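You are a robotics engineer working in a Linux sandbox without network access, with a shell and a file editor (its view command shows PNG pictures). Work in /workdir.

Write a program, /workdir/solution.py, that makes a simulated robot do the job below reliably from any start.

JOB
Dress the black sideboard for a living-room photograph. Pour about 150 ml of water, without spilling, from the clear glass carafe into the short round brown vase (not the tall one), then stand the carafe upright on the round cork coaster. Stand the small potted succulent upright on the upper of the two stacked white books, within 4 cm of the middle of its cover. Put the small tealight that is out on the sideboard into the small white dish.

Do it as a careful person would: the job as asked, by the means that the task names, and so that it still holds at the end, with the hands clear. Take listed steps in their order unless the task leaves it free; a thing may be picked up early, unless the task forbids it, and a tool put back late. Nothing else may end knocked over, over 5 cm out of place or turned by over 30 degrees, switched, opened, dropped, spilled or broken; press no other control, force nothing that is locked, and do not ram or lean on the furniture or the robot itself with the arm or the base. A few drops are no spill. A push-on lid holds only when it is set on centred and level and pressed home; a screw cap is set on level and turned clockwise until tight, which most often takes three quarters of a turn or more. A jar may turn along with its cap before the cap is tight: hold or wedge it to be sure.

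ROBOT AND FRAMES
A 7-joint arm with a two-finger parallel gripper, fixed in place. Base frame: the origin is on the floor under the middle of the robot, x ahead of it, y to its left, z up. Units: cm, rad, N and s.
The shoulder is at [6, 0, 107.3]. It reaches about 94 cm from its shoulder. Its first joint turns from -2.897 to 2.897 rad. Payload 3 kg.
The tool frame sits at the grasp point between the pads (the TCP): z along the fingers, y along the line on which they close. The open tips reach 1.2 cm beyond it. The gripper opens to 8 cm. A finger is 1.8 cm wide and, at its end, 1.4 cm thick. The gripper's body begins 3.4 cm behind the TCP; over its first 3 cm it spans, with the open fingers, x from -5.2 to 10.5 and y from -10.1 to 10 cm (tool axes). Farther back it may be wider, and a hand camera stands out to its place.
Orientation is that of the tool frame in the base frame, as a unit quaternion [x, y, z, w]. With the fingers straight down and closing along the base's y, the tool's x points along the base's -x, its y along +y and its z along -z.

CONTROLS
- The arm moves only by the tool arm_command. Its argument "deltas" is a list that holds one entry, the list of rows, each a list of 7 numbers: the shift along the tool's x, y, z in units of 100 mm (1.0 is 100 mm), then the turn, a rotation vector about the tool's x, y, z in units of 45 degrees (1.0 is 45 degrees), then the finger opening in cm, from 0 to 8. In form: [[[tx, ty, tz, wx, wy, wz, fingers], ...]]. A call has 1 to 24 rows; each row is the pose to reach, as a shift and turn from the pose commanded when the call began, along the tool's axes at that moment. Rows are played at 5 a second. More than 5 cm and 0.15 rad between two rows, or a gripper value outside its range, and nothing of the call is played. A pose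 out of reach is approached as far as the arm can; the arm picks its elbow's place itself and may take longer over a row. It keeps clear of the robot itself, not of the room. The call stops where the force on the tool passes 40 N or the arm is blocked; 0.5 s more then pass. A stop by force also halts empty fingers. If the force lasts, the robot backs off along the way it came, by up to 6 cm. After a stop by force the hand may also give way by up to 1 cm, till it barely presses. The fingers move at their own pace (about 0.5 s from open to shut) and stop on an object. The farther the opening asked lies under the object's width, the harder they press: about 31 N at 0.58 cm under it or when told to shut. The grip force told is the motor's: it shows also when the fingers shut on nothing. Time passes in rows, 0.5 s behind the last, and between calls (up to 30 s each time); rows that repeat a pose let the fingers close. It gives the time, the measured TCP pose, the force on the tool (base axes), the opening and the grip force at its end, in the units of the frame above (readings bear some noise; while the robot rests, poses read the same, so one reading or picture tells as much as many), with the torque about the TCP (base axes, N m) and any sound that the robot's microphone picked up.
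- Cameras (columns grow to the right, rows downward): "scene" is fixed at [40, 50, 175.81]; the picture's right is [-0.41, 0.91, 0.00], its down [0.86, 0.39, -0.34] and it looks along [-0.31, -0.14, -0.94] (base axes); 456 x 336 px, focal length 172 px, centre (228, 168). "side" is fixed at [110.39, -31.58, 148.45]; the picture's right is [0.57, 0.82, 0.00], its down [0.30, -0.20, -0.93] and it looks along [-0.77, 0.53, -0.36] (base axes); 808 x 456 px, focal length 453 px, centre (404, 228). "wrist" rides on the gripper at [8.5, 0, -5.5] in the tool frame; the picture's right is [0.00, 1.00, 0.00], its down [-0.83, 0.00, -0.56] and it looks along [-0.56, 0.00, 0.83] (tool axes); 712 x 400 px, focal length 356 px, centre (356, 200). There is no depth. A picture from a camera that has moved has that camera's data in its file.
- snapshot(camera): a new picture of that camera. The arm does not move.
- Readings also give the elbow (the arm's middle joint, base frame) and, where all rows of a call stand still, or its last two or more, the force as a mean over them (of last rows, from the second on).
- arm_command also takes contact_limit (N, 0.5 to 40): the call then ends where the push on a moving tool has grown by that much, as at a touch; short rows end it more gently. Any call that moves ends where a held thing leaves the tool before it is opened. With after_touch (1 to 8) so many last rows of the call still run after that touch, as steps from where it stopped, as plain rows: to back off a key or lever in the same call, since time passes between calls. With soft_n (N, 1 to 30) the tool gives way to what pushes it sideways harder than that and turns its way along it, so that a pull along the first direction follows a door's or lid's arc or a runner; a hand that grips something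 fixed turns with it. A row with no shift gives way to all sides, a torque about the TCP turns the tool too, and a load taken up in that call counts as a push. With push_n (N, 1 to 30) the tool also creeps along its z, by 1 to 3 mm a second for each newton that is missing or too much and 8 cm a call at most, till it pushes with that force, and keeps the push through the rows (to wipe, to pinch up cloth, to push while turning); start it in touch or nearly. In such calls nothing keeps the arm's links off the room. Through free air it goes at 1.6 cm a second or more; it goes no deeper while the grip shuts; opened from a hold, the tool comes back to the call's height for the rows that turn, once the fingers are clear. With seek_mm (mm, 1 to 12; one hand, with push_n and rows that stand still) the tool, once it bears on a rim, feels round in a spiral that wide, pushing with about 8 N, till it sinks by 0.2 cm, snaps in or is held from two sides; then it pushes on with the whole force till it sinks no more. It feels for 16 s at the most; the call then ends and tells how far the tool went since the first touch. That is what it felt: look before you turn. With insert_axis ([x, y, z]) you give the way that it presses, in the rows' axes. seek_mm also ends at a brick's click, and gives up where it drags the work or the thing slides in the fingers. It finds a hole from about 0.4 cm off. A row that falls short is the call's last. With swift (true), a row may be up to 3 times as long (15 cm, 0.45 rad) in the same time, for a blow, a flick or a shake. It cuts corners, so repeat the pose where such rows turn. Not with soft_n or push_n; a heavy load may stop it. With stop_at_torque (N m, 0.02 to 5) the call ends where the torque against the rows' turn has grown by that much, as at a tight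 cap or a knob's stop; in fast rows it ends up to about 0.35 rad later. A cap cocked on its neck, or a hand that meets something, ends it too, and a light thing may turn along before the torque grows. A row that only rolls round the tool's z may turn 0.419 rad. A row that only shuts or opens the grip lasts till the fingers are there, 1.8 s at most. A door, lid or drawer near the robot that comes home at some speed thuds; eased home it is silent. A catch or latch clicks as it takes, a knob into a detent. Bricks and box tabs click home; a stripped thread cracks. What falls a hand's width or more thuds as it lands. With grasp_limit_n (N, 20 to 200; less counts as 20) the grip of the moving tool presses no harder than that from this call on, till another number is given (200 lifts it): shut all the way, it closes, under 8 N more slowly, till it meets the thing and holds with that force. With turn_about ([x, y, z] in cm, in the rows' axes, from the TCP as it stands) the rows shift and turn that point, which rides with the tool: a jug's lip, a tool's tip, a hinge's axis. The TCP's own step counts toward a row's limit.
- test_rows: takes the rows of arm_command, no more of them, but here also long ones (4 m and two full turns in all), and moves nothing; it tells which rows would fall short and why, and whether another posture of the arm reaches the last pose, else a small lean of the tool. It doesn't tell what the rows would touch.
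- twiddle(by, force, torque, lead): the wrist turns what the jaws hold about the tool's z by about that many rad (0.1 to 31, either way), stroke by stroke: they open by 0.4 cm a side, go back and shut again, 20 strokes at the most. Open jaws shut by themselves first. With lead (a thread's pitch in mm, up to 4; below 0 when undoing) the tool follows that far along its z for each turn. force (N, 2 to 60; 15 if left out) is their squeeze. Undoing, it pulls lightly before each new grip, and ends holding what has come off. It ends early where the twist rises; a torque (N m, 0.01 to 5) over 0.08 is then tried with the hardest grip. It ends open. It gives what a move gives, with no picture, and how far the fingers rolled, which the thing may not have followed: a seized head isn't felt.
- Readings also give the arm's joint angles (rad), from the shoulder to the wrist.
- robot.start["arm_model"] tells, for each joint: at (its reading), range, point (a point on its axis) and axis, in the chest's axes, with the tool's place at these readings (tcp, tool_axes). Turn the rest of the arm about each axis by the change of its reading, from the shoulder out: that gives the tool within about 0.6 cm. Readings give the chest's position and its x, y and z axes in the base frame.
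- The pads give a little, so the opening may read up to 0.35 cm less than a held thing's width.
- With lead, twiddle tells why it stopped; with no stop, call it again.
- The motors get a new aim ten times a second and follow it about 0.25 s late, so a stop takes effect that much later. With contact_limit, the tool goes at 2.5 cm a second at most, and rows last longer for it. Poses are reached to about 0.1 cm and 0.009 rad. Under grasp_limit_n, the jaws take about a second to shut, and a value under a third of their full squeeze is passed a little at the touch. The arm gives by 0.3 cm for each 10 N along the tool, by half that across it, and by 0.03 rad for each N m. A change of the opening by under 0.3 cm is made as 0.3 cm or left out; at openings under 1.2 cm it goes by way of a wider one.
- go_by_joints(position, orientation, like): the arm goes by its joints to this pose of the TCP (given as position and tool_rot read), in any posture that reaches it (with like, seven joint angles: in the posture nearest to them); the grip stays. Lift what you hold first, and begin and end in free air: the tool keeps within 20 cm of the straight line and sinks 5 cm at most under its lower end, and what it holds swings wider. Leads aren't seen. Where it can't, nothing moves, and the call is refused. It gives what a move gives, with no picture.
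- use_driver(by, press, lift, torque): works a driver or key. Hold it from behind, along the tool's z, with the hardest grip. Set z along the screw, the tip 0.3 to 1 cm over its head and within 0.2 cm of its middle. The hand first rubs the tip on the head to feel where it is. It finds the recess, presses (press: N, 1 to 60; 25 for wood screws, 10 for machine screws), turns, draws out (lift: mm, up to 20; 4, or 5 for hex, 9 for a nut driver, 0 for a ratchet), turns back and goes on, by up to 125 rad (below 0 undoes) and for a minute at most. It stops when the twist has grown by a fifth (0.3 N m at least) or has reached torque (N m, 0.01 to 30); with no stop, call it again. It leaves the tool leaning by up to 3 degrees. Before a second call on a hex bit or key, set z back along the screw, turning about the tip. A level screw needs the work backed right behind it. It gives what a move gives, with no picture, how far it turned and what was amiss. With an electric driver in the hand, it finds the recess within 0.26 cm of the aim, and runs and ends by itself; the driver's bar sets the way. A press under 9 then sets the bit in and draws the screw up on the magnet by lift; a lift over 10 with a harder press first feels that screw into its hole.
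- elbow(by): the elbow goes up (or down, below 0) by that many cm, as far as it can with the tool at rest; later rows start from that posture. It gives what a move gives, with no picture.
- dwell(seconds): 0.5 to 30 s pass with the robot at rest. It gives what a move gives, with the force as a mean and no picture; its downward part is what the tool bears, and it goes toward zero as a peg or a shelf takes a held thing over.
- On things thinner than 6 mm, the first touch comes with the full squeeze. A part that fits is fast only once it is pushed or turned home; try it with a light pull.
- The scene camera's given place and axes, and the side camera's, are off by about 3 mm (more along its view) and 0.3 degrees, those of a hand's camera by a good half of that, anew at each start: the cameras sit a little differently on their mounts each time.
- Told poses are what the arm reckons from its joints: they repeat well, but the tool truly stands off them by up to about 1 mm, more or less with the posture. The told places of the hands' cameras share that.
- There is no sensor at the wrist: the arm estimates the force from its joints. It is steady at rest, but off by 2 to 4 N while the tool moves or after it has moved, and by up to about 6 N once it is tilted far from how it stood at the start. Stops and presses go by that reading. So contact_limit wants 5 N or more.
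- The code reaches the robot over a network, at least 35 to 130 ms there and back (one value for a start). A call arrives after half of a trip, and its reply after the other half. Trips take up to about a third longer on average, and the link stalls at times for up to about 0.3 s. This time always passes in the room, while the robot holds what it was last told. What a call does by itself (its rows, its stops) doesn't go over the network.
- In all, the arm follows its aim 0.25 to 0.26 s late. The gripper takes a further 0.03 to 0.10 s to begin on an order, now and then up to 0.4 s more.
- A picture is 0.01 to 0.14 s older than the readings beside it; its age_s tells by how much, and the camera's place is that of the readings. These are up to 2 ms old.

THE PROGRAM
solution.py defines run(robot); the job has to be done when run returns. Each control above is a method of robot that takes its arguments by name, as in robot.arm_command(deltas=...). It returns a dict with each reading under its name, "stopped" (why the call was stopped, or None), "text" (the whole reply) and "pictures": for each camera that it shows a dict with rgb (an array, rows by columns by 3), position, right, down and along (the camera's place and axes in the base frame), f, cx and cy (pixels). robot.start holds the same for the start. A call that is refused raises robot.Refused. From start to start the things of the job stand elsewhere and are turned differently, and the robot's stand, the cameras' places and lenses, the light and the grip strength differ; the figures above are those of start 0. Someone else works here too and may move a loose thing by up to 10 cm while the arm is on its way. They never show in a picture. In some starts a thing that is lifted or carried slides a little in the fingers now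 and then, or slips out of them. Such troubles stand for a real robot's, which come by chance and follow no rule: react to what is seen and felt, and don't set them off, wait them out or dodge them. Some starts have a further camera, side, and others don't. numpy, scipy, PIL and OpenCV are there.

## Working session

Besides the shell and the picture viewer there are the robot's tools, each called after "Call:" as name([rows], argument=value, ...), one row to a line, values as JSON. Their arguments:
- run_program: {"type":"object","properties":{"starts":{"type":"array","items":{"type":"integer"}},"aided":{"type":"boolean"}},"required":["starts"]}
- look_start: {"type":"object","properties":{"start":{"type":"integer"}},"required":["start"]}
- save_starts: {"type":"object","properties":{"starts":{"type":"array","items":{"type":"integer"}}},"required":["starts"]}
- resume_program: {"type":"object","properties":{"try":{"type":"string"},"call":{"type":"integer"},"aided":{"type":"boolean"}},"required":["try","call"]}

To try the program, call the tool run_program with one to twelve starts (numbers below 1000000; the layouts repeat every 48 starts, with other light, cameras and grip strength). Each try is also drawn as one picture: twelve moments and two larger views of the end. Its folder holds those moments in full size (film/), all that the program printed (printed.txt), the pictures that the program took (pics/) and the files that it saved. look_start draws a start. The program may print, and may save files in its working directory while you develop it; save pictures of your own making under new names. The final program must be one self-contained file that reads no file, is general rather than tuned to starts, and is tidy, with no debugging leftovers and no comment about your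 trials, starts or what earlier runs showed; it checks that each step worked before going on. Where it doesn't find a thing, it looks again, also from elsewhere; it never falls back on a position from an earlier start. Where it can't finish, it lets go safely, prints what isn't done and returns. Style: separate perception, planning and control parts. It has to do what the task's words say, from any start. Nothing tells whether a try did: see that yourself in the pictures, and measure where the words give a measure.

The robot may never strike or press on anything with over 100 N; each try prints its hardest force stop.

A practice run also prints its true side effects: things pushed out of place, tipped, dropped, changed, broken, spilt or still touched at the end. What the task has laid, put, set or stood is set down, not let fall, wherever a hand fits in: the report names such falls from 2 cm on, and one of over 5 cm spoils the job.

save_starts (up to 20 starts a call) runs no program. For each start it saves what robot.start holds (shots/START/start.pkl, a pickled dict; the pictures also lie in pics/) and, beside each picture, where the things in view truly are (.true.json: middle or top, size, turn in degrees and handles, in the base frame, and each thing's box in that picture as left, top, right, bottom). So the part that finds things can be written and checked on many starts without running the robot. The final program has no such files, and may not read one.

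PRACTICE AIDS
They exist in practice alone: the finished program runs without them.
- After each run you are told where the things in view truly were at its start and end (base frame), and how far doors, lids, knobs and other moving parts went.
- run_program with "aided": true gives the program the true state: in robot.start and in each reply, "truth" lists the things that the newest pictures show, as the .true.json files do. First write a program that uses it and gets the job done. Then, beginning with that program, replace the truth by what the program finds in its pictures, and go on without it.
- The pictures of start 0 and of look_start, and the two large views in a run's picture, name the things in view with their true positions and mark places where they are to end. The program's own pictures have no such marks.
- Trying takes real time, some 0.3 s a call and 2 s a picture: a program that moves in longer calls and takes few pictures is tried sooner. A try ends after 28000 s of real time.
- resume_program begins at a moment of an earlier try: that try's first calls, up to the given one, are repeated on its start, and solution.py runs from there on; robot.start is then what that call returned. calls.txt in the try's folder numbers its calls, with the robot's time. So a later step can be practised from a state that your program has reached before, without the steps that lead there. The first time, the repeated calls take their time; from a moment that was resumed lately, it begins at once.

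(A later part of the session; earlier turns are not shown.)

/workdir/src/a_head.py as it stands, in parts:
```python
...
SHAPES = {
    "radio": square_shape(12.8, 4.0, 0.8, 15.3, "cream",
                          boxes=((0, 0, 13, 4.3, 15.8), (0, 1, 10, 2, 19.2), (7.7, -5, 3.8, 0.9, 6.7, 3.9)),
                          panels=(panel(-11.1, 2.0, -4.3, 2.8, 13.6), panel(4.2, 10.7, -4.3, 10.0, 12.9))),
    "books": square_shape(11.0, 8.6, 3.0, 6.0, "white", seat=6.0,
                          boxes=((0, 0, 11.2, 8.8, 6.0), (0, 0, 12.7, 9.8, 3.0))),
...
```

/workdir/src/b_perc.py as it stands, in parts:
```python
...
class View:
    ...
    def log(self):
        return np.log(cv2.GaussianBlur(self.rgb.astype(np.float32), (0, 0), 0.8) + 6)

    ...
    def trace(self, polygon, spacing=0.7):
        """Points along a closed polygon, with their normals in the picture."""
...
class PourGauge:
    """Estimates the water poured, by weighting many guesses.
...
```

Call:
run_program(starts=[37,43,45,46,36])

```text
start 37: the program ran to its end; ended at 334 s after 284 calls; force stops 0; side effects: none; picture: runs/021_start37/film.png
truly, at the start (base frame, cm): carafe middle [50.0, 12.3, 110.8], turned 0.0 degrees; round vase middle [45.1, 62.5, 106.7], turned -178.0 degrees; coaster middle [70.2, 3.1, 98.5], turned -129.0 degrees; succulent middle [53.4, -11.3, 103.4], turned -113.0 degrees; travel guide middle [54.9, 37.3, 102.7], turned -86.0 degrees; tealight middle [46.4, 2.3, 99.0], turned 145.0 degrees; trinket dish middle [74.2, -13.5, 99.4], turned 28.0 degrees
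truly, at the end (base frame, cm): carafe middle [70.3, 3.4, 111.4], turned -50.0 degrees; round vase middle [45.1, 62.5, 106.7], turned -178.0 degrees; coaster middle [70.2, 3.1, 98.5], turned -129.0 degrees; succulent middle [54.8, 37.3, 109.4], turned -61.0 degrees; travel guide middle [54.9, 37.3, 102.7], turned -86.0 degrees; tealight middle [74.0, -13.6, 99.8], turned -168.0 degrees; trinket dish middle [74.2, -13.5, 99.4], turned 28.0 degrees
truly, parts that move: travel guide cover turns from 0 (shut) to 178 (open) degrees: -0 at the start, -0 to -0 on the way, -0 at the end; gardening book cover turns from 0 (shut) to 178 (open) degrees: -0 at the start, -0 to -0 on the way, -0 at the end; radio volume knob turns from 0 (shut) to 270 (open) degrees: 0 at the start, 0 to 0 on the way, 0 at the end; radio tuning knob turns from 0 (shut) to 270 (open) degrees: 0 at the start, 0 to 0 on the way, 0 at the end; top drawer slides from 0 (shut) to 300 (open) mm: 0 at the start, 0 to 0 on the way, 0 at the end
                                                                                                                                                                                                                                                                                                                                                                                                                                                                                                                                                                                                                                                                                                                                                                                                                                                                                                                                                                                                                                                                                                                                                                                                                                                                                                                                                                                                                           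                                                                                                                                                                                                                                                                                                                                                                                                                                                                                                                                                                                                                                                                                                                                                                                                                                                                                                                                                                                                                                                                               47s go refused; 68s took w7.07; 175s poured 151; 228s took w7.7; 287s took w3.71 END 332s

start 43: the program ran to its end; ended at 311 s after 265 calls; force stops 0; side effects: none; picture: runs/021_start43/film.png
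truly, at the start (base frame, cm): carafe middle [42.8, 26.6, 110.8], turned -179.0 degrees; round vase middle [6.2, 64.6, 106.7], turned 151.0 degrees; coaster middle [54.8, 48.1, 98.5], turned -135.0 degrees; succulent middle [52.5, 14.0, 103.4], turned -33.0 degrees; travel guide middle [26.4, 51.2, 102.7], turned -41.0 degrees; tealight middle [78.9, -11.9, 99.0], turned 101.0 degrees; trinket dish middle [71.5, 26.6, 99.4], turned -87.0 degrees; travel guide cover middle [26.6, 51.5, 104.0], turned to -0.0 degrees (shut 0.0, open 178.0)
truly, at the end (base frame, cm): carafe middle [54.6, 48.0, 111.4], turned 153.0 degrees; round vase middle [6.2, 64.6, 106.7], turned 151.0 degrees; coaster middle [54.8, 48.1, 98.5], turned -135.0 degrees; succulent middle [26.3, 51.1, 109.4], turned 24.0 degrees; travel guide middle [26.4, 51.2, 102.7], turned -41.0 degrees; tealight middle [71.6, 26.7, 99.8], turned 87.0 degrees; trinket dish middle [71.5, 26.6, 99.4], turned -87.0 degrees
truly, parts that move: travel guide cover turns from 0 (shut) to 178 (open) degrees: -0 at the start, -0 to -0 on the way, -0 at the end; gardening book cover turns from 0 (shut) to 178 (open) degrees: -0 at the start, -0 to -0 on the way, -0 at the end; radio volume knob turns from 0 (shut) to 270 (open) degrees: 0 at the start, 0 to 0 on the way, 0 at the end; top drawer slides from 0 (shut) to 300 (open) mm: 0 at the start, 0 to 0 on the way, 0 at the end; radio tuning knob turns from 0 (shut) to 270 (open) degrees: 0 at the start, 0 to 0 on the way, 0 at the end
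                                                                                                                                                                                                                                                                                                                                                                                                                                                                                                                                                                                                                                                                                                                                                                                                                                                                                                                                                                                                                                                                                                                                                                                                                                                                                                                                                                                                                                                                                                                                                                                                                                                                                                                                                                                                                                                                                                                                                                                                                                                                                                                                                                                                                                                                                                                                                                                                                                                              38s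 go off; 55s took w6.97; 172s poured 151; 218s ! take: the succulent is not where it was; 235s took w7.7; 281s took w3.72 END 310s

start 45: the program ran to its end; ended at 311 s after 271 calls; force stops 0; side effects: none; picture: runs/021_start45/film.png
truly, at the start (base frame, cm): carafe middle [52.5, 29.7, 110.8], turned 175.0 degrees; round vase middle [20.6, 72.1, 106.7], turned -156.0 degrees; coaster middle [66.7, 44.3, 98.5], turned 29.0 degrees; succulent middle [71.2, -2.9, 103.4], turned 136.0 degrees; travel guide middle [33.6, 51.0, 102.7], turned -41.0 degrees; tealight middle [73.0, 8.9, 99.0], turned 111.0 degrees; trinket dish middle [77.1, 29.8, 99.4], turned -68.0 degrees
truly, at the end (base frame, cm): carafe middle [66.6, 44.4, 111.4], turned -155.0 degrees; round vase middle [20.6, 72.1, 106.7], turned -156.0 degrees; coaster middle [66.7, 44.3, 98.5], turned 29.0 degrees; succulent middle [33.6, 51.0, 109.4], turned -161.0 degrees; travel guide middle [33.6, 51.0, 102.7], turned -41.0 degrees; tealight middle [76.9, 30.0, 99.8], turned 126.0 degrees; trinket dish middle [77.1, 29.8, 99.4], turned -68.0 degrees
truly, parts that move: travel guide cover turns from 0 (shut) to 178 (open) degrees: -0 at the start, -0 to -0 on the way, -0 at the end; gardening book cover turns from 0 (shut) to 178 (open) degrees: -0 at the start, -0 to -0 on the way, -0 at the end; top drawer slides from 0 (shut) to 300 (open) mm: 0 at the start, 0 to 0 on the way, 0 at the end; radio volume knob turns from 0 (shut) to 270 (open) degrees: 0 at the start, 0 to 0 on the way, 0 at the end; radio tuning knob turns from 0 (shut) to 270 (open) degrees: 0 at the start, 0 to 0 on the way, 0 at the end
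                                                                                                                                                                                                                                                                                                                                                                                                                                                                                                                                                                                                                                                                                                                                                                                                                                                                                                                                                                                                                                                                                                                                                                                                                                                                                                                                                                                                                                                                                                                                                                                                                                                                                                                                                                                                                                                                                                                                                                                                                                                                                                                                                                                                                                                                                                                                                                                                                                                        24s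 go off; 29s go refused; 36s go off; 55s took w7.1; 159s poured 152; 198s go off; 232s took w7.71; 264s go off; 281s took w3.71 END 310s

start 46: the program ran to its end; ended at 309 s after 253 calls; force stops 0; side effects: none; picture: runs/021_start46/film.png
truly, at the start (base frame, cm): carafe middle [35.8, 34.8, 110.8], turned -163.0 degrees; round vase middle [5.7, 86.3, 106.7], turned 45.0 degrees; coaster middle [50.9, 58.0, 98.5], turned 45.0 degrees; succulent middle [45.4, 20.6, 103.4], turned 55.0 degrees; travel guide middle [24.0, 66.3, 102.7], turned -41.0 degrees; tealight middle [61.2, 24.6, 99.0], turned -99.0 degrees; trinket dish middle [61.2, 46.4, 99.4], turned 18.0 degrees
truly, at the end (base frame, cm): carafe middle [51.1, 57.9, 111.4], turned -142.0 degrees; round vase middle [5.7, 86.3, 106.7], turned 45.0 degrees; coaster middle [50.9, 58.0, 98.5], turned 45.0 degrees; succulent middle [24.0, 66.4, 109.4], turned 42.0 degrees; travel guide middle [24.0, 66.3, 102.7], turned -41.0 degrees; tealight middle [61.1, 46.2, 99.8], turned -83.0 degrees; trinket dish middle [61.2, 46.4, 99.4], turned 18.0 degrees
truly, parts that move: radio tuning knob turns from 0 (shut) to 270 (open) degrees: 0 at the start, 0 to 0 on the way, 0 at the end; radio volume knob turns from 0 (shut) to 270 (open) degrees: 0 at the start, 0 to 0 on the way, 0 at the end; travel guide cover turns from 0 (shut) to 178 (open) degrees: -0 at the start, -0 to -0 on the way, -0 at the end; gardening book cover turns from 0 (shut) to 178 (open) degrees: -0 at the start, -0 to -0 on the way, -0 at the end; top drawer slides from 0 (shut) to 300 (open) mm: 0 at the start, 0 to 0 on the way, 0 at the end
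                                                                                                                                                                                                                                                                                                                                                                                                                                                                                                                                                                                                                                                                                                                                                                                                                                                                                                                                                                                                                                                                                                                                                                                                                                                                                                                                                                                                                                                                                                                                                                                                                                                                                                                                                                                                                                                                                                                                                                                                                                                                                                                                                                                                                                                                                                                                                                                                                                                                                                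                           64s took w7.1; 178s poured 153; 235s took w7.7; 282s took w3.74 END 308s

start 36: the program ran to its end; ended at 300 s after 249 calls; force stops 0; side effects: none; picture: runs/021_start36/film.png
truly, at the start (base frame, cm): carafe middle [39.8, 15.3, 110.8], turned 63.0 degrees; round vase middle [10.5, 59.5, 106.7], turned -135.0 degrees; coaster middle [50.3, 34.4, 98.5], turned -13.0 degrees; succulent middle [55.5, 5.6, 103.4], turned -66.0 degrees; travel guide middle [25.8, 44.7, 102.7], turned -41.0 degrees; tealight middle [69.2, -16.7, 99.0], turned 52.0 degrees; trinket dish middle [61.5, 22.3, 99.4], turned -152.0 degrees
truly, at the end (base frame, cm): carafe middle [50.3, 34.7, 111.4], turned 34.0 degrees; round vase middle [10.5, 59.5, 106.7], turned -135.0 degrees; coaster middle [50.3, 34.3, 98.5], turned -13.0 degrees; succulent middle [25.6, 44.8, 109.4], turned 54.0 degrees; travel guide middle [25.8, 44.7, 102.7], turned -41.0 degrees; tealight middle [61.4, 22.2, 99.8], turned 88.0 degrees; trinket dish middle [61.5, 22.3, 99.4], turned -152.0 degrees
truly, parts that move: radio volume knob turns from 0 (shut) to 270 (open) degrees: 0 at the start, 0 to 0 on the way, 0 at the end; travel guide cover turns from 0 (shut) to 178 (open) degrees: -0 at the start, -0 to -0 on the way, -0 at the end; gardening book cover turns from 0 (shut) to 178 (open) degrees: -0 at the start, -0 to -0 on the way, -0 at the end; top drawer slides from 0 (shut) to 300 (open) mm: 0 at the start, 0 to 0 on the way, 0 at the end; radio tuning knob turns from 0 (shut) to 270 (open) degrees: 0 at the start, 0 to 0 on the way, 0 at the end
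                                                                                                                                                                                                                                                                                                                                                                                                                                                                                                                                                                                                                                                                                                                                                                                                                                                                                                                                                                                                                                                                                                                                                                                                                                                                                                                                                                                                                                                                                                                                                                                                                                                                                                                                                                                                                                                                                                                                                                                                                                                                                                                                                                                                                                                                                                                                                                                                                                                                                                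               30s go off; 46s took w7.11; 166s poured 158; 216s took w7.7; 270s took w3.7 END 299s
```

```bash
cd /workdir && export OMP_NUM_THREADS=1 OPENBLAS_NUM_THREADS=1 && cp v/final_v1.py solution.py && for d in runs/019_* runs/021_*; do echo -n "${d:5}:"; grep -B1 "s took w" $d/printed.txt | grep "^   t" | sed 's/.* w \([0-9.]*\) \([0-9.]*\) q.*/ \2/' | tr -d '\n'; echo -n " | "; done; echo; python3 lv2.py runs/021_start*; cat t31.py; cat g2.py; cat g4.py
```

```text
019_start110: 29.0 17.2 19.2 | 019_start119: 39.4 19.7 18.9 | 019_start122: 28.1 16.6 16.5 | 019_start123: 38.3 19.1 18.4 | 019_start124: 40.2 19.3 19.5 | 019_start125: 23.6 19.1 19.0 18.7 18.9 | 019_start126: 33.5 20.6 19.9 | 019_start127: 16.3 16.3 | 019_start129: 32.1 19.1 18.4 | 019_start130: 38.9 20.2 18.5 | 021_start36: 21.9 21.5 21.5 | 021_start37: 31.3 31.0 18.6 | 021_start43: 28.4 27.5 18.9 | 021_start45: 29.3 29.0 18.5 | 021_start46: 40.9 41.4 19.4 | 
import re,glob,sys,numpy as np
for d in sorted(sum([glob.glob('runs/'+a) for a in sys.argv[1:]],[])):
    segs=[[]]
    for l in open(d+'/printed.txt'):
        if l.startswith('  T '): segs.append([])
        m=re.match(r'  W (\S+) (\[.*\]) tilt (\S+) now (\S+)',l)
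        if m: segs[-1].append((float(m[1]),eval(m[2])[2]/.00981,float(m[3]),float(m[4])))
    print(d[5:])
    for s in segs[-7:]:
        s=np.array(s)
        if len(s): print(f'   t{s[0,0]:.1f} tilt {s[0,2]:.2f}',(s[:,1]-s[0,1]).round().astype(int)[1:].tolist(),f'gauge {s[0,3]:.0f}..{s[-1,3]:.0f}')
from rl import *
import re
from scipy.optimize import least_squares
M={'013_start53':152,'013_start58':170,'013_start59':160,'017_start100':176,'017_start102':174,'017_start103':149,'017_start105':167,'017_start107':164,'017_start109':170,'017_start98':130,'017_start99':149,'014_start60':143,'014_start66':140,'014_start69':144,'014_start70':143,'014_start72':155,'014_start76':131}
M={k:v-7 for k,v in M.items()}
def events(d):
    ev=[]
    for l in open('runs/'+d+'/printed.txt'):
        if l.startswith('  W '): x=[float(a) for a in re.findall(r'-?\d+\.?\d*',l)];ev.append(('W',x[0],x[3],x[4],x[1:4]))
        if l.startswith('  T '): x=[float(a) for a in l.split()[1:]];ev.append(('T',*x))
    return ev
EV={d:events(d) for d in M}
def sim(ev,on,pd,ease,dt=0,tail=.9,pw=1.5):
    t=ev[0][1];E=(ev[0][3]-on)*pd;tot=0;res=[];cur=[]
    for e in ev+[('T',ev[-1][1]+tail-dt,0)]:
        te=e[1]+(dt if e[0]=='T' else 0)
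        out=E-(E**(1-pw)+ease*40**(1.5-pw)*(te-t)*(pw-1))**(1/(1-pw)) if E>0 else 0;E-=out;tot+=out;t=te
        if e[0]=='W': cur.append(e[2]/.00981-tot)
        else: E+=pd*e[2];res+=list(cur-np.mean(cur));cur=[]
    return np.array(res),tot
if __name__=='__main__':
    ons=[min(np.arange(76,95,.1),key=lambda o:abs(sim(EV[d],o,30,.04)[1]-M[d])) for d in M]
    for wt in (0,.4):
        def f(p):
            out=[]
            for d,o in zip(M,p[4:]):
                r,t=sim(EV[d],o,p[0],p[1],p[2],pw=p[3]); out+=list(r[-22:])+[wt*(t-M[d])]
            return np.array(out)
        s=least_squares(f,[30,.04,0,1.5]+ons,loss='cauchy',f_scale=3,x_scale=[3,.01,.3,.2]+[1]*len(ons),bounds=([10,.001,-1,1.001]+[0]*len(ons),[50,1,.8,3]+[200]*len(ons))); p=s.x
        print(wt,p[:4].round(3).tolist(),'cost',s.cost)
        e=np.array([sim(EV[d],o,p[0],p[1],p[2],pw=p[3])[1]-M[d] for d,o in zip(M,p[4:])]);print(e.round(),e.mean(),e.std())
    for d,o in zip(M,p[4:]):
        r=sim(EV[d],o,p[0],p[1],p[2],pw=p[3])[0]; it=iter(r); s=''.join(' |' if e[0]=='T' else f' {next(it):.0f}' for e in EV[d])
        print(d,M[d],f'{o:.1f}',s[-75:])
from g2 import *
def replay(ev,mode):
    g=PourGauge(ev[0][1],ev[0][3],np.random.default_rng(0));last=ev[0][3]
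    for i,e in enumerate(ev):
        if e[0]=='W': g.weighed(e[1],e[4]);last=e[3]
        else: g.tilted(e[1]+.3,ev[i+1][3] if mode else last+e[2])
    w=g.weights();x=g.total+g.outflow(.9)
    return w@x,np.sqrt(w@x**2-(w@x)**2)
for mode in (0,1):
    R=np.array([replay(EV[d],mode) for d in M]);e=R[:,0]-list(M.values());print(e.round(),e.mean().round(1),e.std().round(1),R[:,1].round())Traceback (most recent call last):
  File "/workdir/lv2.py", line 43, in <module>
    p0,p1=r.true(held[0]-1,'carafe')[:2],r.true(len(r.L),'carafe')[:2]
          ~~~~~~~~~~~~~~~~~~~~~~~~~~^^^^
TypeError: 'NoneType' object is not subscriptable
```

```bash
cd /workdir && awk '$1>=55 && $1<=190' runs/020_start37/calls.txt | awk '{printf "%s%s ", ($4=="arm_command"?"\nM":($4=="dwell"?"d":"s")), $2}'; echo; grep "^  [WT] " runs/021_start37/printed.txt | tail -62 | cut -c1-90
```

```text
s68.8 s69.0 
M73.3 s73.3 
M74.8 d75.8 s75.9 d77.0 d78.0 
M78.8 d79.8 s79.9 d81.0 d82.0 
M82.8 d83.8 s83.9 d85.0 d86.0 
M86.8 d87.8 s87.9 d89.0 d90.0 
M91.5 d92.6 s92.6 d93.7 d94.8 
M95.5 d96.6 s96.6 d97.7 d98.7 
M99.5 d100.5 s100.6 d101.7 d102.8 d103.8 
M104.5 d105.6 s105.6 d106.7 d107.8 
M108.5 d109.6 s109.6 d110.7 d111.8 d112.8 
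M113.7 d114.7 s114.8 d115.9 d116.9 
M117.7 d118.7 s118.8 d119.9 d120.9 d121.9 d123.0 d124.0 d125.1 d126.1 d127.2 d128.2 d129.2 d130.3 
M131.0 d132.1 s132.1 d133.2 d134.3 d135.3 d136.4 d137.4 d138.5 d139.5 d140.6 d141.6 d142.7 d143.7 d144.7 
M145.5 d146.6 s146.6 d147.7 d148.8 d149.8 d150.9 
M152.4 d154.0 
M159.4 
M160.4 s160.4 s160.7 
M166.7 s166.8 s167.1 
M169.7 s169.7 s170.1 s170.5 
M172.9 
M175.7 d176.7 
M178.1 s178.1 
M179.6 s179.6 
M182.4 
M184.4 s186.9 s186.9 s187.0 s187.9 s190.8 s190.9 s190.9 s193.9 s194.0 s194.1 
M195.7 s195.7 s195.8 
M198.2 s198.3 s198.4 
M201.3 s201.3 s201.4 
M204.8 
M206.3 
M208.7 
  W 108.55 [1.11, 2.72, -8.37] tilt 76.42 now 0 end 0
  W 109.55 [1.13, 2.71, -8.36] tilt 76.42 now 0 end 0
  T 110.60 77.98
  W 111.35 [1.74, 2.23, -7.9] tilt 78.15 now 1 end 2
  W 112.55 [1.75, 2.23, -7.91] tilt 78.15 now 0 end 0
  W 113.55 [1.76, 2.23, -7.95] tilt 78.15 now 0 end 0
  T 114.60 79.82
  W 115.35 [0.69, 1.61, -7.81] tilt 79.66 now 1 end 3
  W 116.55 [0.69, 1.61, -7.77] tilt 79.66 now 2 end 4
  W 117.65 [0.68, 1.61, -7.75] tilt 79.66 now 7 end 10
  W 118.65 [0.7, 1.61, -7.75] tilt 79.66 now 8 end 10
  W 119.75 [0.7, 1.62, -7.74] tilt 79.66 now 9 end 11
  W 120.75 [0.72, 1.62, -7.73] tilt 79.66 now 10 end 12
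  T 121.80 80.97
  W 122.55 [0.06, 1.61, -8.01] tilt 81.13 now 19 end 48
  W 123.75 [0.04, 1.6, -8.0] tilt 81.13 now 15 end 22
  W 124.75 [0.03, 1.59, -8.0] tilt 81.13 now 7 end 8
  W 125.85 [0.04, 1.57, -8.02] tilt 81.13 now 5 end 5
  T 127.00 82.68
  W 127.75 [0.73, 1.85, -7.61] tilt 82.68 now 8 end 20
  W 128.95 [0.74, 1.85, -7.59] tilt 82.68 now 3 end 4
  W 129.95 [0.74, 1.85, -7.58] tilt 82.68 now 4 end 4
  W 131.05 [0.75, 1.84, -7.58] tilt 82.68 now 3 end 4
  T 132.10 84.55
  W 132.85 [0.98, 1.77, -8.07] tilt 84.47 now 7 end 21
  W 134.05 [0.98, 1.79, -8.02] tilt 84.47 now 8 end 13
  W 135.05 [0.97, 1.81, -7.97] tilt 84.47 now 19 end 28
  W 136.15 [0.98, 1.82, -7.95] tilt 84.47 now 21 end 26
  W 137.15 [0.97, 1.8, -7.94] tilt 84.47 now 22 end 26
  W 138.25 [1.0, 1.82, -7.94] tilt 84.47 now 22 end 24
  W 139.25 [1.0, 1.81, -7.89] tilt 84.47 now 25 end 26
  T 140.30 85.86
  W 141.05 [1.56, 1.81, -7.58] tilt 85.94 now 35 end 68
  W 142.25 [1.55, 1.82, -7.49] tilt 85.94 now 46 end 66
  W 143.35 [1.52, 1.82, -7.41] tilt 85.94 now 53 end 67
  W 144.35 [1.5, 1.8, -7.35] tilt 85.94 now 59 end 69
  W 145.45 [1.5, 1.78, -7.31] tilt 85.94 now 63 end 71
  W 146.45 [1.47, 1.76, -7.28] tilt 85.94 now 67 end 72
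  W 147.55 [1.44, 1.75, -7.26] tilt 85.94 now 69 end 74
  W 148.55 [1.45, 1.73, -7.25] tilt 85.94 now 71 end 74
  W 149.65 [1.44, 1.75, -7.23] tilt 85.94 now 72 end 75
  W 150.65 [1.42, 1.75, -7.21] tilt 85.94 now 73 end 76
  W 151.75 [1.42, 1.74, -7.2] tilt 85.94 now 74 end 76
  W 152.75 [1.4, 1.75, -7.2] tilt 85.94 now 74 end 76
  W 153.85 [1.4, 1.76, -7.17] tilt 85.94 now 75 end 77
  T 154.90 87.65
  W 155.75 [1.61, 1.96, -6.29] tilt 87.80 now 86 end 134
  W 156.85 [1.62, 1.96, -6.17] tilt 87.80 now 98 end 135
  W 157.95 [1.59, 1.97, -6.11] tilt 87.80 now 105 end 133
  W 158.95 [1.6, 1.95, -6.06] tilt 87.80 now 110 end 131
  W 160.05 [1.61, 1.96, -6.03] tilt 87.80 now 113 end 128
  W 161.05 [1.62, 1.93, -5.99] tilt 87.80 now 116 end 128
  W 162.15 [1.61, 1.93, -5.97] tilt 87.80 now 118 end 127
  W 163.15 [1.61, 1.93, -5.96] tilt 87.80 now 119 end 126
  W 164.15 [1.59, 1.93, -5.95] tilt 87.80 now 120 end 125
  W 165.25 [1.63, 1.95, -5.93] tilt 87.80 now 121 end 125
  W 166.25 [1.62, 1.95, -5.93] tilt 87.80 now 122 end 125
  W 167.35 [1.63, 1.96, -5.94] tilt 87.80 now 123 end 125
  T 168.30 88.94
  W 169.15 [0.52, 2.77, -5.89] tilt 88.86 now 132 end 166
  W 170.35 [0.53, 2.77, -5.8] tilt 88.94 now 141 end 166
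  W 171.35 [0.54, 2.77, -5.74] tilt 88.94 now 147 end 166
```

```bash
cd /workdir && export OMP_NUM_THREADS=1 OPENBLAS_NUM_THREADS=1 && md5sum solution.py && python3 lv2.py t36:39.8,15.3,50.3,34.7 t37:50,12.3,70.3,3.4 t43:42.8,26.6,54.6,48 t45:52.5,29.7,66.6,44.4 t46:35.8,34.8,51.1,57.9; python3 t31.py '021*' '019*' '018*' | awk '/^0/ || NF>9' | cut -c1-130
```

```text
afa115301b4318573d33a62659d9820a  solution.py
021_start36 band 4.10 (2) -> 2.70 (10) drop 1.40 = 121 ml | top drop 1.07 = 92 ml
021_start37 band 4.28 (4) -> 2.59 (12) drop 1.69 = 147 ml | top drop 1.56 = 135 ml
021_start43 band 3.54 (4) -> 1.62 (6) drop 1.92 = 167 ml | top drop 2.01 = 174 ml
021_start45 band 3.75 (5) -> 2.25 (4) drop 1.50 = 130 ml | top drop 1.16 = 100 ml
021_start46 band 3.92 (6) -> 2.19 (10) drop 1.73 = 150 ml | top drop 1.52 = 131 ml
018_start108
   t111.2 tilt 84.55 [2, 6, 7, 10, 11, 13, 13] gauge 1..19
   t120.7 tilt 85.91 [11, 16, 23, 24, 28, 30, 32, 33, 33] gauge 30..62
   t132.2 tilt 87.37 [12, 20, 28, 32, 35, 37, 40, 41, 40, 39] gauge 74..117
018_start110
   t127.7 tilt 84.58 [-4, -1, 3, 5, 9, 11, 12, 13, 13] gauge 1..36
   t139.7 tilt 85.90 [8, 13, 18, 20, 21, 22, 23, 24] gauge 46..71
   t150.6 tilt 87.53 [12, 18, 23, 29, 34, 38, 40, 41, 42, 43, 43, 44] gauge 83..121
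018_start112
   t124.0 tilt 85.99 [11, 17, 21, 25, 29, 31, 31, 34, 34, 34] gauge 1..45
   t137.4 tilt 87.74 [13, 22, 29, 32, 34, 36, 35, 37, 39] gauge 57..97
   t149.7 tilt 89.13 [12, 19, 24, 30, 32, 34, 35, 35, 37] gauge 109..144
018_start113
   t130.8 tilt 84.61 [3, 4, 4, 6, 7] gauge 3..10
   t137.9 tilt 86.05 [11, 18, 22, 23, 25, 29, 29, 30] gauge 21..51
   t148.2 tilt 87.40 [7, 10, 16, 21, 24, 27, 29, 31, 33, 35] gauge 63..91
   t160.4 tilt 89.15 [9, 15, 20, 25, 29, 29, 32, 36, 38, 39, 39] gauge 101..139
018_start116
   t105.0 tilt 84.60 [16, 17, 19, 20, 20] gauge 3..6
   t112.8 tilt 86.07 [12, 21, 28, 35, 40, 42, 44, 44, 44, 44, 44] gauge 12..70
   t127.3 tilt 87.69 [11, 18, 22, 25, 28, 29, 29, 31, 33] gauge 83..113
   t139.6 tilt 88.90 [9, 13, 16, 20, 23, 27, 28] gauge 125..150
018_start118
   t118.5 tilt 83.04 [7, 12, 12, 16, 16, 21, 23, 25, 25] gauge 1..32
   t130.1 tilt 84.22 [7, 8, 13, 16, 16, 22, 24, 22, 22] gauge 41..66
   t141.4 tilt 86.04 [14, 24, 31, 40, 42, 45, 45, 46, 53, 53, 52, 55] gauge 77..130
018_start119
   t156.8 tilt 85.95 [12, 18, 29, 33, 38, 40, 40, 43, 41, 41] gauge 1..60
   t169.7 tilt 87.33 [11, 18, 24, 25, 29, 25, 29, 32] gauge 71..102
018_start121
   t111.5 tilt 84.26 [8, 14, 18, 22, 23, 27, 28, 29, 29] gauge 1..41
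   t122.8 tilt 85.96 [12, 20, 25, 33, 37, 41, 44, 45, 47, 49, 51, 49, 49] gauge 52..100
   t138.3 tilt 87.57 [11, 17, 21, 25, 28, 29, 32, 30, 31, 31] gauge 112..142
019_start110
   t132.1 tilt 84.38 [5, 6, 8, 9, 10, 11] gauge 1..15
   t140.9 tilt 86.08 [4, 12, 16, 19, 22, 24, 25, 28, 30, 30] gauge 26..60
   t153.9 tilt 87.63 [13, 23, 30, 36, 39, 42, 44, 45, 45, 46, 45] gauge 74..121
   t168.2 tilt 88.70 [9, 11, 12, 13, 15, 16, 15] gauge 129..141
019_start119
   t159.3 tilt 85.85 [14, 19, 24, 28, 30, 31, 31, 30] gauge 1..45
   t170.2 tilt 87.62 [13, 22, 29, 32, 34, 36, 44, 44] gauge 61..99
   t181.1 tilt 89.08 [8, 13, 16, 21, 25, 28, 29, 31, 30, 30] gauge 112..139
019_start122
   t129.9 tilt 87.46 [11, 17, 28, 32, 32, 38, 40, 42, 48, 52, 51] gauge 2..65
   t143.4 tilt 89.20 [13, 21, 29, 35, 35, 39, 36, 38, 39, 38, 40] gauge 77..122
   t157.2 tilt 90.46 [5, 8, 10, 12, 15, 21, 19] gauge 131..150
019_start123
   t109.5 tilt 84.25 [8, 13, 16, 18, 19, 21, 21] gauge 1..30
   t118.8 tilt 86.15 [15, 23, 31, 37, 39, 41, 43, 45, 47, 47] gauge 47..91
   t131.2 tilt 87.36 [9, 15, 20, 25, 25, 28, 30, 32, 33] gauge 100..132
019_start124
   t142.3 tilt 87.72 [15, 27, 32, 40, 44, 45, 45, 46, 46] gauge 1..66
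   t154.4 tilt 89.10 [9, 15, 20, 23, 29, 29, 33, 35, 32] gauge 80..112
019_start125
   t111.5 tilt 86.32 [11, 21, 30, 33, 37, 39, 42, 42, 43, 45] gauge 2..60
   t124.5 tilt 87.52 [9, 14, 19, 21, 23, 27, 28, 30, 31] gauge 70..98
   t136.1 tilt 88.85 [10, 13, 18, 21, 23, 24, 27, 27, 29] gauge 107..134
019_start126
   t121.8 tilt 83.03 [8, 8, 12, 15, 15, 16, 18] gauge 1..24
   t131.8 tilt 84.44 [15, 23, 30, 33, 35, 40, 39, 39, 38] gauge 35..77
   t144.2 tilt 86.03 [13, 24, 28, 29, 34, 35, 36, 37] gauge 92..129
019_start127
   t222.2 tilt 84.78 [14, 22, 29, 33, 39, 42, 43, 46, 48, 50, 51] gauge 1..66
   t236.6 tilt 85.70 [10, 14, 17, 19, 19, 20, 22, 27, 27] gauge 77..97
   t248.6 tilt 87.48 [15, 22, 28, 32, 35, 35, 36, 34, 33] gauge 108..150
019_start129
   t139.2 tilt 87.95 [18, 29, 36, 40, 43, 46, 49, 52, 53, 56, 57] gauge 2..72
   t153.7 tilt 88.77 [4, 6, 8, 10, 12, 13, 13] gauge 79..91
   t163.8 tilt 91.05 [13, 20, 24, 28, 32, 35, 36, 37, 38, 40] gauge 107..139
   t177.2 tilt 91.36 [1, 2, 1, 4, 4] gauge 142..146
019_start130
   t133.8 tilt 87.49 [2, 9, 17, 21, 28, 32, 32, 31] gauge 3..51
   t145.3 tilt 89.28 [17, 22, 27, 31, 37, 41, 40, 44, 47, 48, 50, 53] gauge 67..104
   t161.8 tilt 90.93 [14, 18, 23, 25, 29, 28, 31, 33, 29, 25, 23] gauge 117..141
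   t176.9 tilt 91.17 [-1, 0, 3, 3, 3] gauge 143..148
021_start36
   t104.7 tilt 81.38 [-65, -75, -80, -80, -78, -82] gauge 34..26
   t119.5 tilt 84.36 [3, 3, 5, 5, 6] gauge 28..32
   t127.0 tilt 85.72 [6, 13, 15, 20, 25, 24, 24, 23, 23] gauge 41..70
   t138.8 tilt 87.67 [14, 24, 31, 37, 40, 42, 44, 48, 46, 48, 48] gauge 84..131
   t152.7 tilt 88.42 [4, 7, 9, 9, 7, 4] gauge 137..144
021_start37
   t115.3 tilt 79.66 [4, 6, 6, 7, 8] gauge 1..10
   t132.8 tilt 84.47 [5, 10, 12, 13, 13, 18] gauge 7..25
   t141.1 tilt 85.94 [9, 17, 23, 28, 31, 33, 34, 36, 38, 39, 39, 42] gauge 35..75
   t155.8 tilt 87.80 [12, 18, 23, 27, 31, 33, 34, 35, 37, 37, 36] gauge 86..123
021_start43
   t126.5 tilt 86.09 [3, 7, 8, 9, 9] gauge 2..14
   t134.1 tilt 87.58 [17, 23, 28, 33, 36, 40, 40, 40, 42] gauge 28..63
   t145.9 tilt 89.00 [10, 17, 21, 21, 22, 23, 25, 24] gauge 73..100
   t156.8 tilt 90.67 [9, 16, 20, 24, 25, 28, 29, 30] gauge 116..141
021_start45
   t107.5 tilt 81.25 [3, 5, 6, 6, 8] gauge 0..10
   t115.0 tilt 82.48 [4, 8, 8, 7, 8] gauge 24..23
   t132.8 tilt 87.45 [11, 21, 28, 30, 31, 32, 31] gauge 14..72
   t142.4 tilt 89.63 [16, 29, 38, 46, 50, 53, 55, 55, 55] gauge 93..148
021_start46
   t127.7 tilt 84.29 [2, 6, 7, 7, 7] gauge 1..11
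   t135.3 tilt 85.98 [11, 17, 20, 24, 29, 31, 31, 31, 31] gauge 26..55
   t147.7 tilt 87.69 [14, 21, 27, 31, 33, 37, 41, 40, 42, 41] gauge 68..107
   t161.2 tilt 89.25 [11, 15, 18, 21, 24, 24, 30, 33, 33] gauge 120..148
```

```bash
cd /workdir && export OMP_NUM_THREADS=1 OPENBLAS_NUM_THREADS=1 && cat > g5.py <<'E'
from rl import *
import re
NEW={'018_start108':146,'018_start110':145,'018_start112':147,'018_start113':160,'018_start116':153,'018_start118':148,'018_start119':151,'018_start121':159,
'019_start110':162,'019_start119':167,'019_start122':141,'019_start123':151,'019_start124':160,'019_start125':157,'019_start126':163,'019_start127':152,'019_start129':161,'019_start130':162,
'021_start36':121,'021_start37':147,'021_start43':167,'021_start45':130,'021_start46':150}
OLD={'013_start53':152,'013_start58':170,'013_start59':160,'017_start100':176,'017_start102':174,'017_start103':149,'017_start105':167,'017_start107':164,'017_start109':170,'017_start98':130,'017_start99':149,'014_start60':143,'014_start66':140,'014_start69':144,'014_start70':143,'014_start72':155,'014_start76':131}
def events(d):
    ev=[]
    for l in open('runs/'+d+'/printed.txt'):
        if l.startswith('  W '): x=[float(a) for a in re.findall(r'-?\d+\.?\d*',l)];ev.append(('W',x[0],x[1:4],x[4]))
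        if l.startswith('  T '): ev.append(('T',*[float(a) for a in l.split()[1:]]))
    if d in OLD: ev=[('T',e[1]+.3,ev[i+1][3]) if e[0]=='T' else e for i,e in enumerate(ev)]
    return ev
def replay(G,d,seed=0,trace=None):
    ev=events(d);g=G(ev[0][1],ev[0][3],np.random.default_rng(seed))
    for e in ev:
        if e[0]=='W': g.weighed(e[1],e[2])
        else:
            if trace is not None: trace.append(round(g.poured()))
            g.tilted(e[1],e[2])
    return g.poured(.9)
def report(G,tag=''):
    for M in (NEW,OLD):
        e=np.array([replay(G,d)-m for d,m in M.items()]);print(tag,e.round().astype(int),'mean',e.mean().round(1),'sd',e.std().round(1),flush=True)
if __name__=='__main__':
    D=[]
    for d in {**NEW,**OLD}:
        ev=events(d);k=0
        for a,b in zip(ev,ev[1:]):
            k=0 if b[0]=='T' else k+1
            if a[0]==b[0]=='W' and b[3]<81.6: x=np.subtract(b[2],a[2])/.00981;D.append((k,np.hypot(*x[:2]),x[2]))
    D=np.array(D);print(len(D))
    for name,m in (('first',D[:,0]==2),('later',D[:,0]>2),('side<2.5',D[:,1]<2.5),('2.5-5',(D[:,1]>=2.5)&(D[:,1]<5)),('5-10',(D[:,1]>=5)&(D[:,1]<10)),('>10',D[:,1]>=10)):
        print(name,m.sum(),np.median(D[m,2]).round(1),np.percentile(abs(D[m,2]),[50,68,90,95,99,100]).round(1))
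    report(PourGauge,'now')
    class G:
        COUNT,PER_DEGREE,RATE,NOISE,NU,SAG,PD=80000,32.,.35,1.7,3,2.,1.5
        def __init__(s,time,degrees,random):
            s.time,s.degrees,s.random=time,degrees,random
            s.excess=random.uniform(-850,0,s.COUNT);s.per_degree=random.normal(s.PER_DEGREE,s.PD,s.COUNT);s.rate=s.RATE*random.lognormal(0,.1,s.COUNT)
            s.total,s.misfit=np.zeros((2,s.COUNT));s.samples=0
        outflow,weights,poured=PourGauge.outflow,PourGauge.weights,PourGauge.poured
        def advance(s,time):
            out=s.outflow(max(time-s.time,0));s.time,s.total,s.excess=time,s.total+out,s.excess-out;return out
        def weighed(s,time,n):
            out=s.advance(time);f=np.asarray(n)/.00981
            if s.samples:
                c=f-s.force;noise=max(s.NOISE,.4*np.hypot(*c[:2]))
                s.misfit+=(s.NU+1)/2*np.log1p(((c[2]-out)/noise)**2/s.NU)
            s.force,s.samples=f,s.samples+1
        def tilted(s,time,deg):
            s.advance(time);s.excess+=(deg-s.degrees)*s.per_degree+s.random.normal(0,s.SAG,s.COUNT);s.degrees,s.samples=deg,0
    report(G,'walk')
    for k in ({'SAG':4.},{'SAG':1.,'PD':.7},{'NOISE':2.4},{'RATE':.3},{'RATE':.4}): report(type('H',(G,),k),str(k))
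E
python3 g5.py
```

```text
686
first 319 0.0 [  1.    2.    4.1   8.2  61.4 186.5]
later 327 0.0 [ 1.   1.   3.1  4.1  6.6 24.5]
side<2.5 477 0.0 [ 1.   1.   3.1  3.1  5.1 18.3]
2.5-5 151 0.0 [ 1.   2.   3.1  4.6  8.2 33.6]
5-10 33 0.0 [ 1.   2.8  4.1  6.5  9.9 11.2]
>10 25 -4.1 [ 18.3  25.8  67.7  79.1 161.3 186.5]
now [  5   3   6  -1  -2   1   0  -4  -7 -13  12   6 -12  -2  -9  -6  -7   8  39   2 -16  13   4] mean 0.9 sd 11.0
now [  1 -17 -20  -7 -13  -7 -17  -7 -19  21  11  14  -6   2   1  -2  16] mean -2.9 sd 12.5
walk [ -1   7   4   4  -7  -4  -5  -3   1 -11   8   5 -20   1 -15   2  24  18  11   0  -6  -8   1] mean 0.3 sd 9.6
walk [  9 -18 -13  -8 -12  -4 -12 -12 -13  28  15  12  -2   3  -1  -1 -14] mean -2.5 sd 12.2
{'SAG': 4.0} [ -1   4   3   1  -7  -5  -6  -5  -1 -13   5   5 -21   0 -14  -1  18  17  10   0 -10  -7   0] mean -1.3 sd 8.9
{'SAG': 4.0} [  7 -19 -16  -8 -13  -6 -13 -12 -16  28  15  11  -4   2  -1  -2 -16] mean -3.6 sd 12.6
{'SAG': 1.0, 'PD': 0.7} [ -1  13   4   9  -5  -2  -3  -1   4  -7  10   6 -21   3 -18   5  31  22  12   3   1  -9   3] mean 2.6 sd 11.2
{'SAG': 1.0, 'PD': 0.7} [ 10 -18  -7  -8 -12  -2  -8 -11  -7  28  16  13   1   4  -1   0 -13] mean -0.9 sd 11.7
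{'NOISE': 2.4} [ -2   9   4   5  -4  -3  -3  -2   0  -9   8   5 -20   1 -17   4  26  19  14   2  -4  -8   4] mean 1.2 sd 10.0
{'NOISE': 2.4} [  9 -19 -12  -8 -12  -3 -10 -12 -11  32  15  13   0   3  -1  -1 -12] mean -1.7 sd 12.6
{'RATE': 0.3} [ -3   6   5   4  -6  -2  -5  -2   1 -12  11   5 -21   0 -17   4  23  19  11   1  -7  -7   3] mean 0.5 sd 9.9
{'RATE': 0.3} [  6 -20 -14  -9 -12  -5 -12 -12 -14  24  14  12  -3   2  -1  -1 -13] mean -3.4 sd 11.7
{'RATE': 0.4} [  0   9   3   5  -7  -4  -6  -4   2 -10   5   5 -20   2 -14   1  24  18  11   0  -5  -9   0] mean 0.2 sd 9.5
{'RATE': 0.4} [ 12 -17 -11  -7 -11  -4 -12 -11 -13  32  16  12  -1   4  -1  -1 -14] mean -1.6 sd 12.8
```

```bash
cd /workdir && export OMP_NUM_THREADS=1 OPENBLAS_NUM_THREADS=1 && cat > g6.py <<'E'
from g5 import *
class G:
    COUNT,PER_DEGREE,RATE,NOISE,NU,SAG,PD,SLOPE,KNEE=80000,32.,.35,1.5,3,4.,1.5,0.,0.
    def __init__(s,time,degrees,random):
        s.time,s.degrees,s.random=time,degrees,random
        s.excess=random.uniform(-850,0,s.COUNT);s.per_degree=random.normal(s.PER_DEGREE,s.PD,s.COUNT);s.rate=s.RATE*random.lognormal(0,.1,s.COUNT)
        s.total,s.misfit=np.zeros((2,s.COUNT));s.samples=0;G.last=s
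    outflow,weights,poured=PourGauge.outflow,PourGauge.weights,PourGauge.poured
    def advance(s,time):
        out=s.outflow(max(time-s.time,0));s.time,s.total,s.excess=time,s.total+out,s.excess-out;return out
    def weighed(s,time,n):
        out=s.advance(time);f=np.asarray(n)/.00981
        if s.samples:
            c=f-s.force;noise=max(s.NOISE,.4*np.hypot(*c[:2]))
            s.misfit+=(s.NU+1)/2*np.log1p(((c[2]-out)/noise)**2/s.NU)+np.log(noise)
        s.force,s.samples=f,s.samples+1
    def tilted(s,time,deg):
        s.advance(time);s.excess+=(deg-s.degrees)*(s.per_degree-s.SLOPE*max((deg+s.degrees)/2-s.KNEE,0))+s.random.normal(0,s.SAG,s.COUNT);s.degrees,s.samples=deg,0
def rep(**k):
    H=type('H',(G,),k);e=[];ll=0
    for d,m in NEW.items(): e.append(replay(H,d)-m);f=G.last.misfit;ll+=np.log(np.exp(f.min()-f).mean())-f.min()
    e=np.array(e);print(k,e.round().astype(int).tolist(),'mean %.1f sd %.1f ll %.0f'%(e.mean(),e.std(),ll),flush=True)
if __name__=='__main__':
    z=np.arange(.6,25.2,.05);r=np.interp(z,*SHAPES['carafe'].profile.T)-.2
    for lip in (0,1):
        V=[]
        for th in np.radians(np.arange(76,101,2)):
            low=z*np.cos(th)-r*np.sin(th);h=low[-1] if lip else low[z>8].max();u=np.clip((h-z*np.cos(th))/np.sin(th)/r,-1,1)
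            V.append((r*r*(np.arccos(-u)+u*np.sqrt(1-u*u))*(z<=(25.2 if lip else z[z>8][low[z>8].argmax()]))).sum()*.05)
        print('V76..100',np.round(V),(-np.diff(V)/2).round())
    for k in ({},dict(RATE=.3),dict(RATE=.3,PER_DEGREE=30.),dict(RATE=.3,PER_DEGREE=34.,SLOPE=1.,KNEE=84),dict(RATE=.3,PER_DEGREE=34.,SLOPE=2.,KNEE=86),dict(RATE=.3,PER_DEGREE=33.,SLOPE=3.,KNEE=87),dict(RATE=.3,PER_DEGREE=33.,SLOPE=3.,KNEE=87,SAG=6.)): rep(**k)
E
python3 g6.py
```

```text
V76..100 [677. 577. 479. 400. 326. 261. 206. 155. 108.  66.  33.  12.   2.] [50. 49. 39. 37. 33. 27. 26. 23. 21. 17. 10.  5.]
V76..100 [677. 577. 479. 385. 295. 212. 138.  74.  26.   1.   0.   0.   0.] [50. 49. 47. 45. 41. 37. 32. 24. 12.  1. -0. -0.]
{} [-1, 3, 3, 0, -8, -5, -7, -6, -1, -15, 3, 5, -21, 0, -12, -2, 17, 17, 10, -1, -11, -7, -1] mean -1.7 sd 8.9 ll -1334
{'RATE': 0.3} [-2, 2, 4, 0, -7, -3, -6, -3, -1, -16, 7, 5, -21, 0, -14, 0, 16, 18, 10, 0, -12, -6, 1] mean -1.2 sd 9.2 ll -1318
{'RATE': 0.3, 'PER_DEGREE': 30.0} [-6, -1, 1, -6, -11, -7, -10, -7, -6, -21, 5, 1, -25, -4, -19, -2, 7, 12, 8, -4, -17, -9, -1] mean -5.3 sd 9.0 ll -1313
{'RATE': 0.3, 'PER_DEGREE': 34.0, 'SLOPE': 1.0, 'KNEE': 84} [-4, 1, 2, -3, -9, -1, -9, -4, -3, -20, 1, 4, -26, -4, -12, 2, 3, 10, 7, -1, -18, -10, -4] mean -4.2 sd 8.4 ll -1305
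{'RATE': 0.3, 'PER_DEGREE': 34.0, 'SLOPE': 2.0, 'KNEE': 86} [-2, 2, 2, -2, -7, 1, -8, -2, -1, -19, -2, 6, -27, -4, -10, 5, 0, 8, 7, 1, -19, -11, -5] mean -3.9 sd 8.6 ll -1303
{'RATE': 0.3, 'PER_DEGREE': 33.0, 'SLOPE': 3.0, 'KNEE': 87} [-2, 3, 2, -3, -7, -1, -9, -2, -2, -19, -4, 5, -29, -5, -12, 1, -4, 4, 8, 0, -20, -11, -4] mean -4.8 sd 8.7 ll -1301
{'RATE': 0.3, 'PER_DEGREE': 33.0, 'SLOPE': 3.0, 'KNEE': 87, 'SAG': 6.0} [-2, 0, 2, -6, -8, -2, -10, -3, -4, -21, -5, 5, -28, -5, -11, -1, -7, 7, 7, -1, -21, -8, -4] mean -5.4 sd 8.5 ll -1303
```

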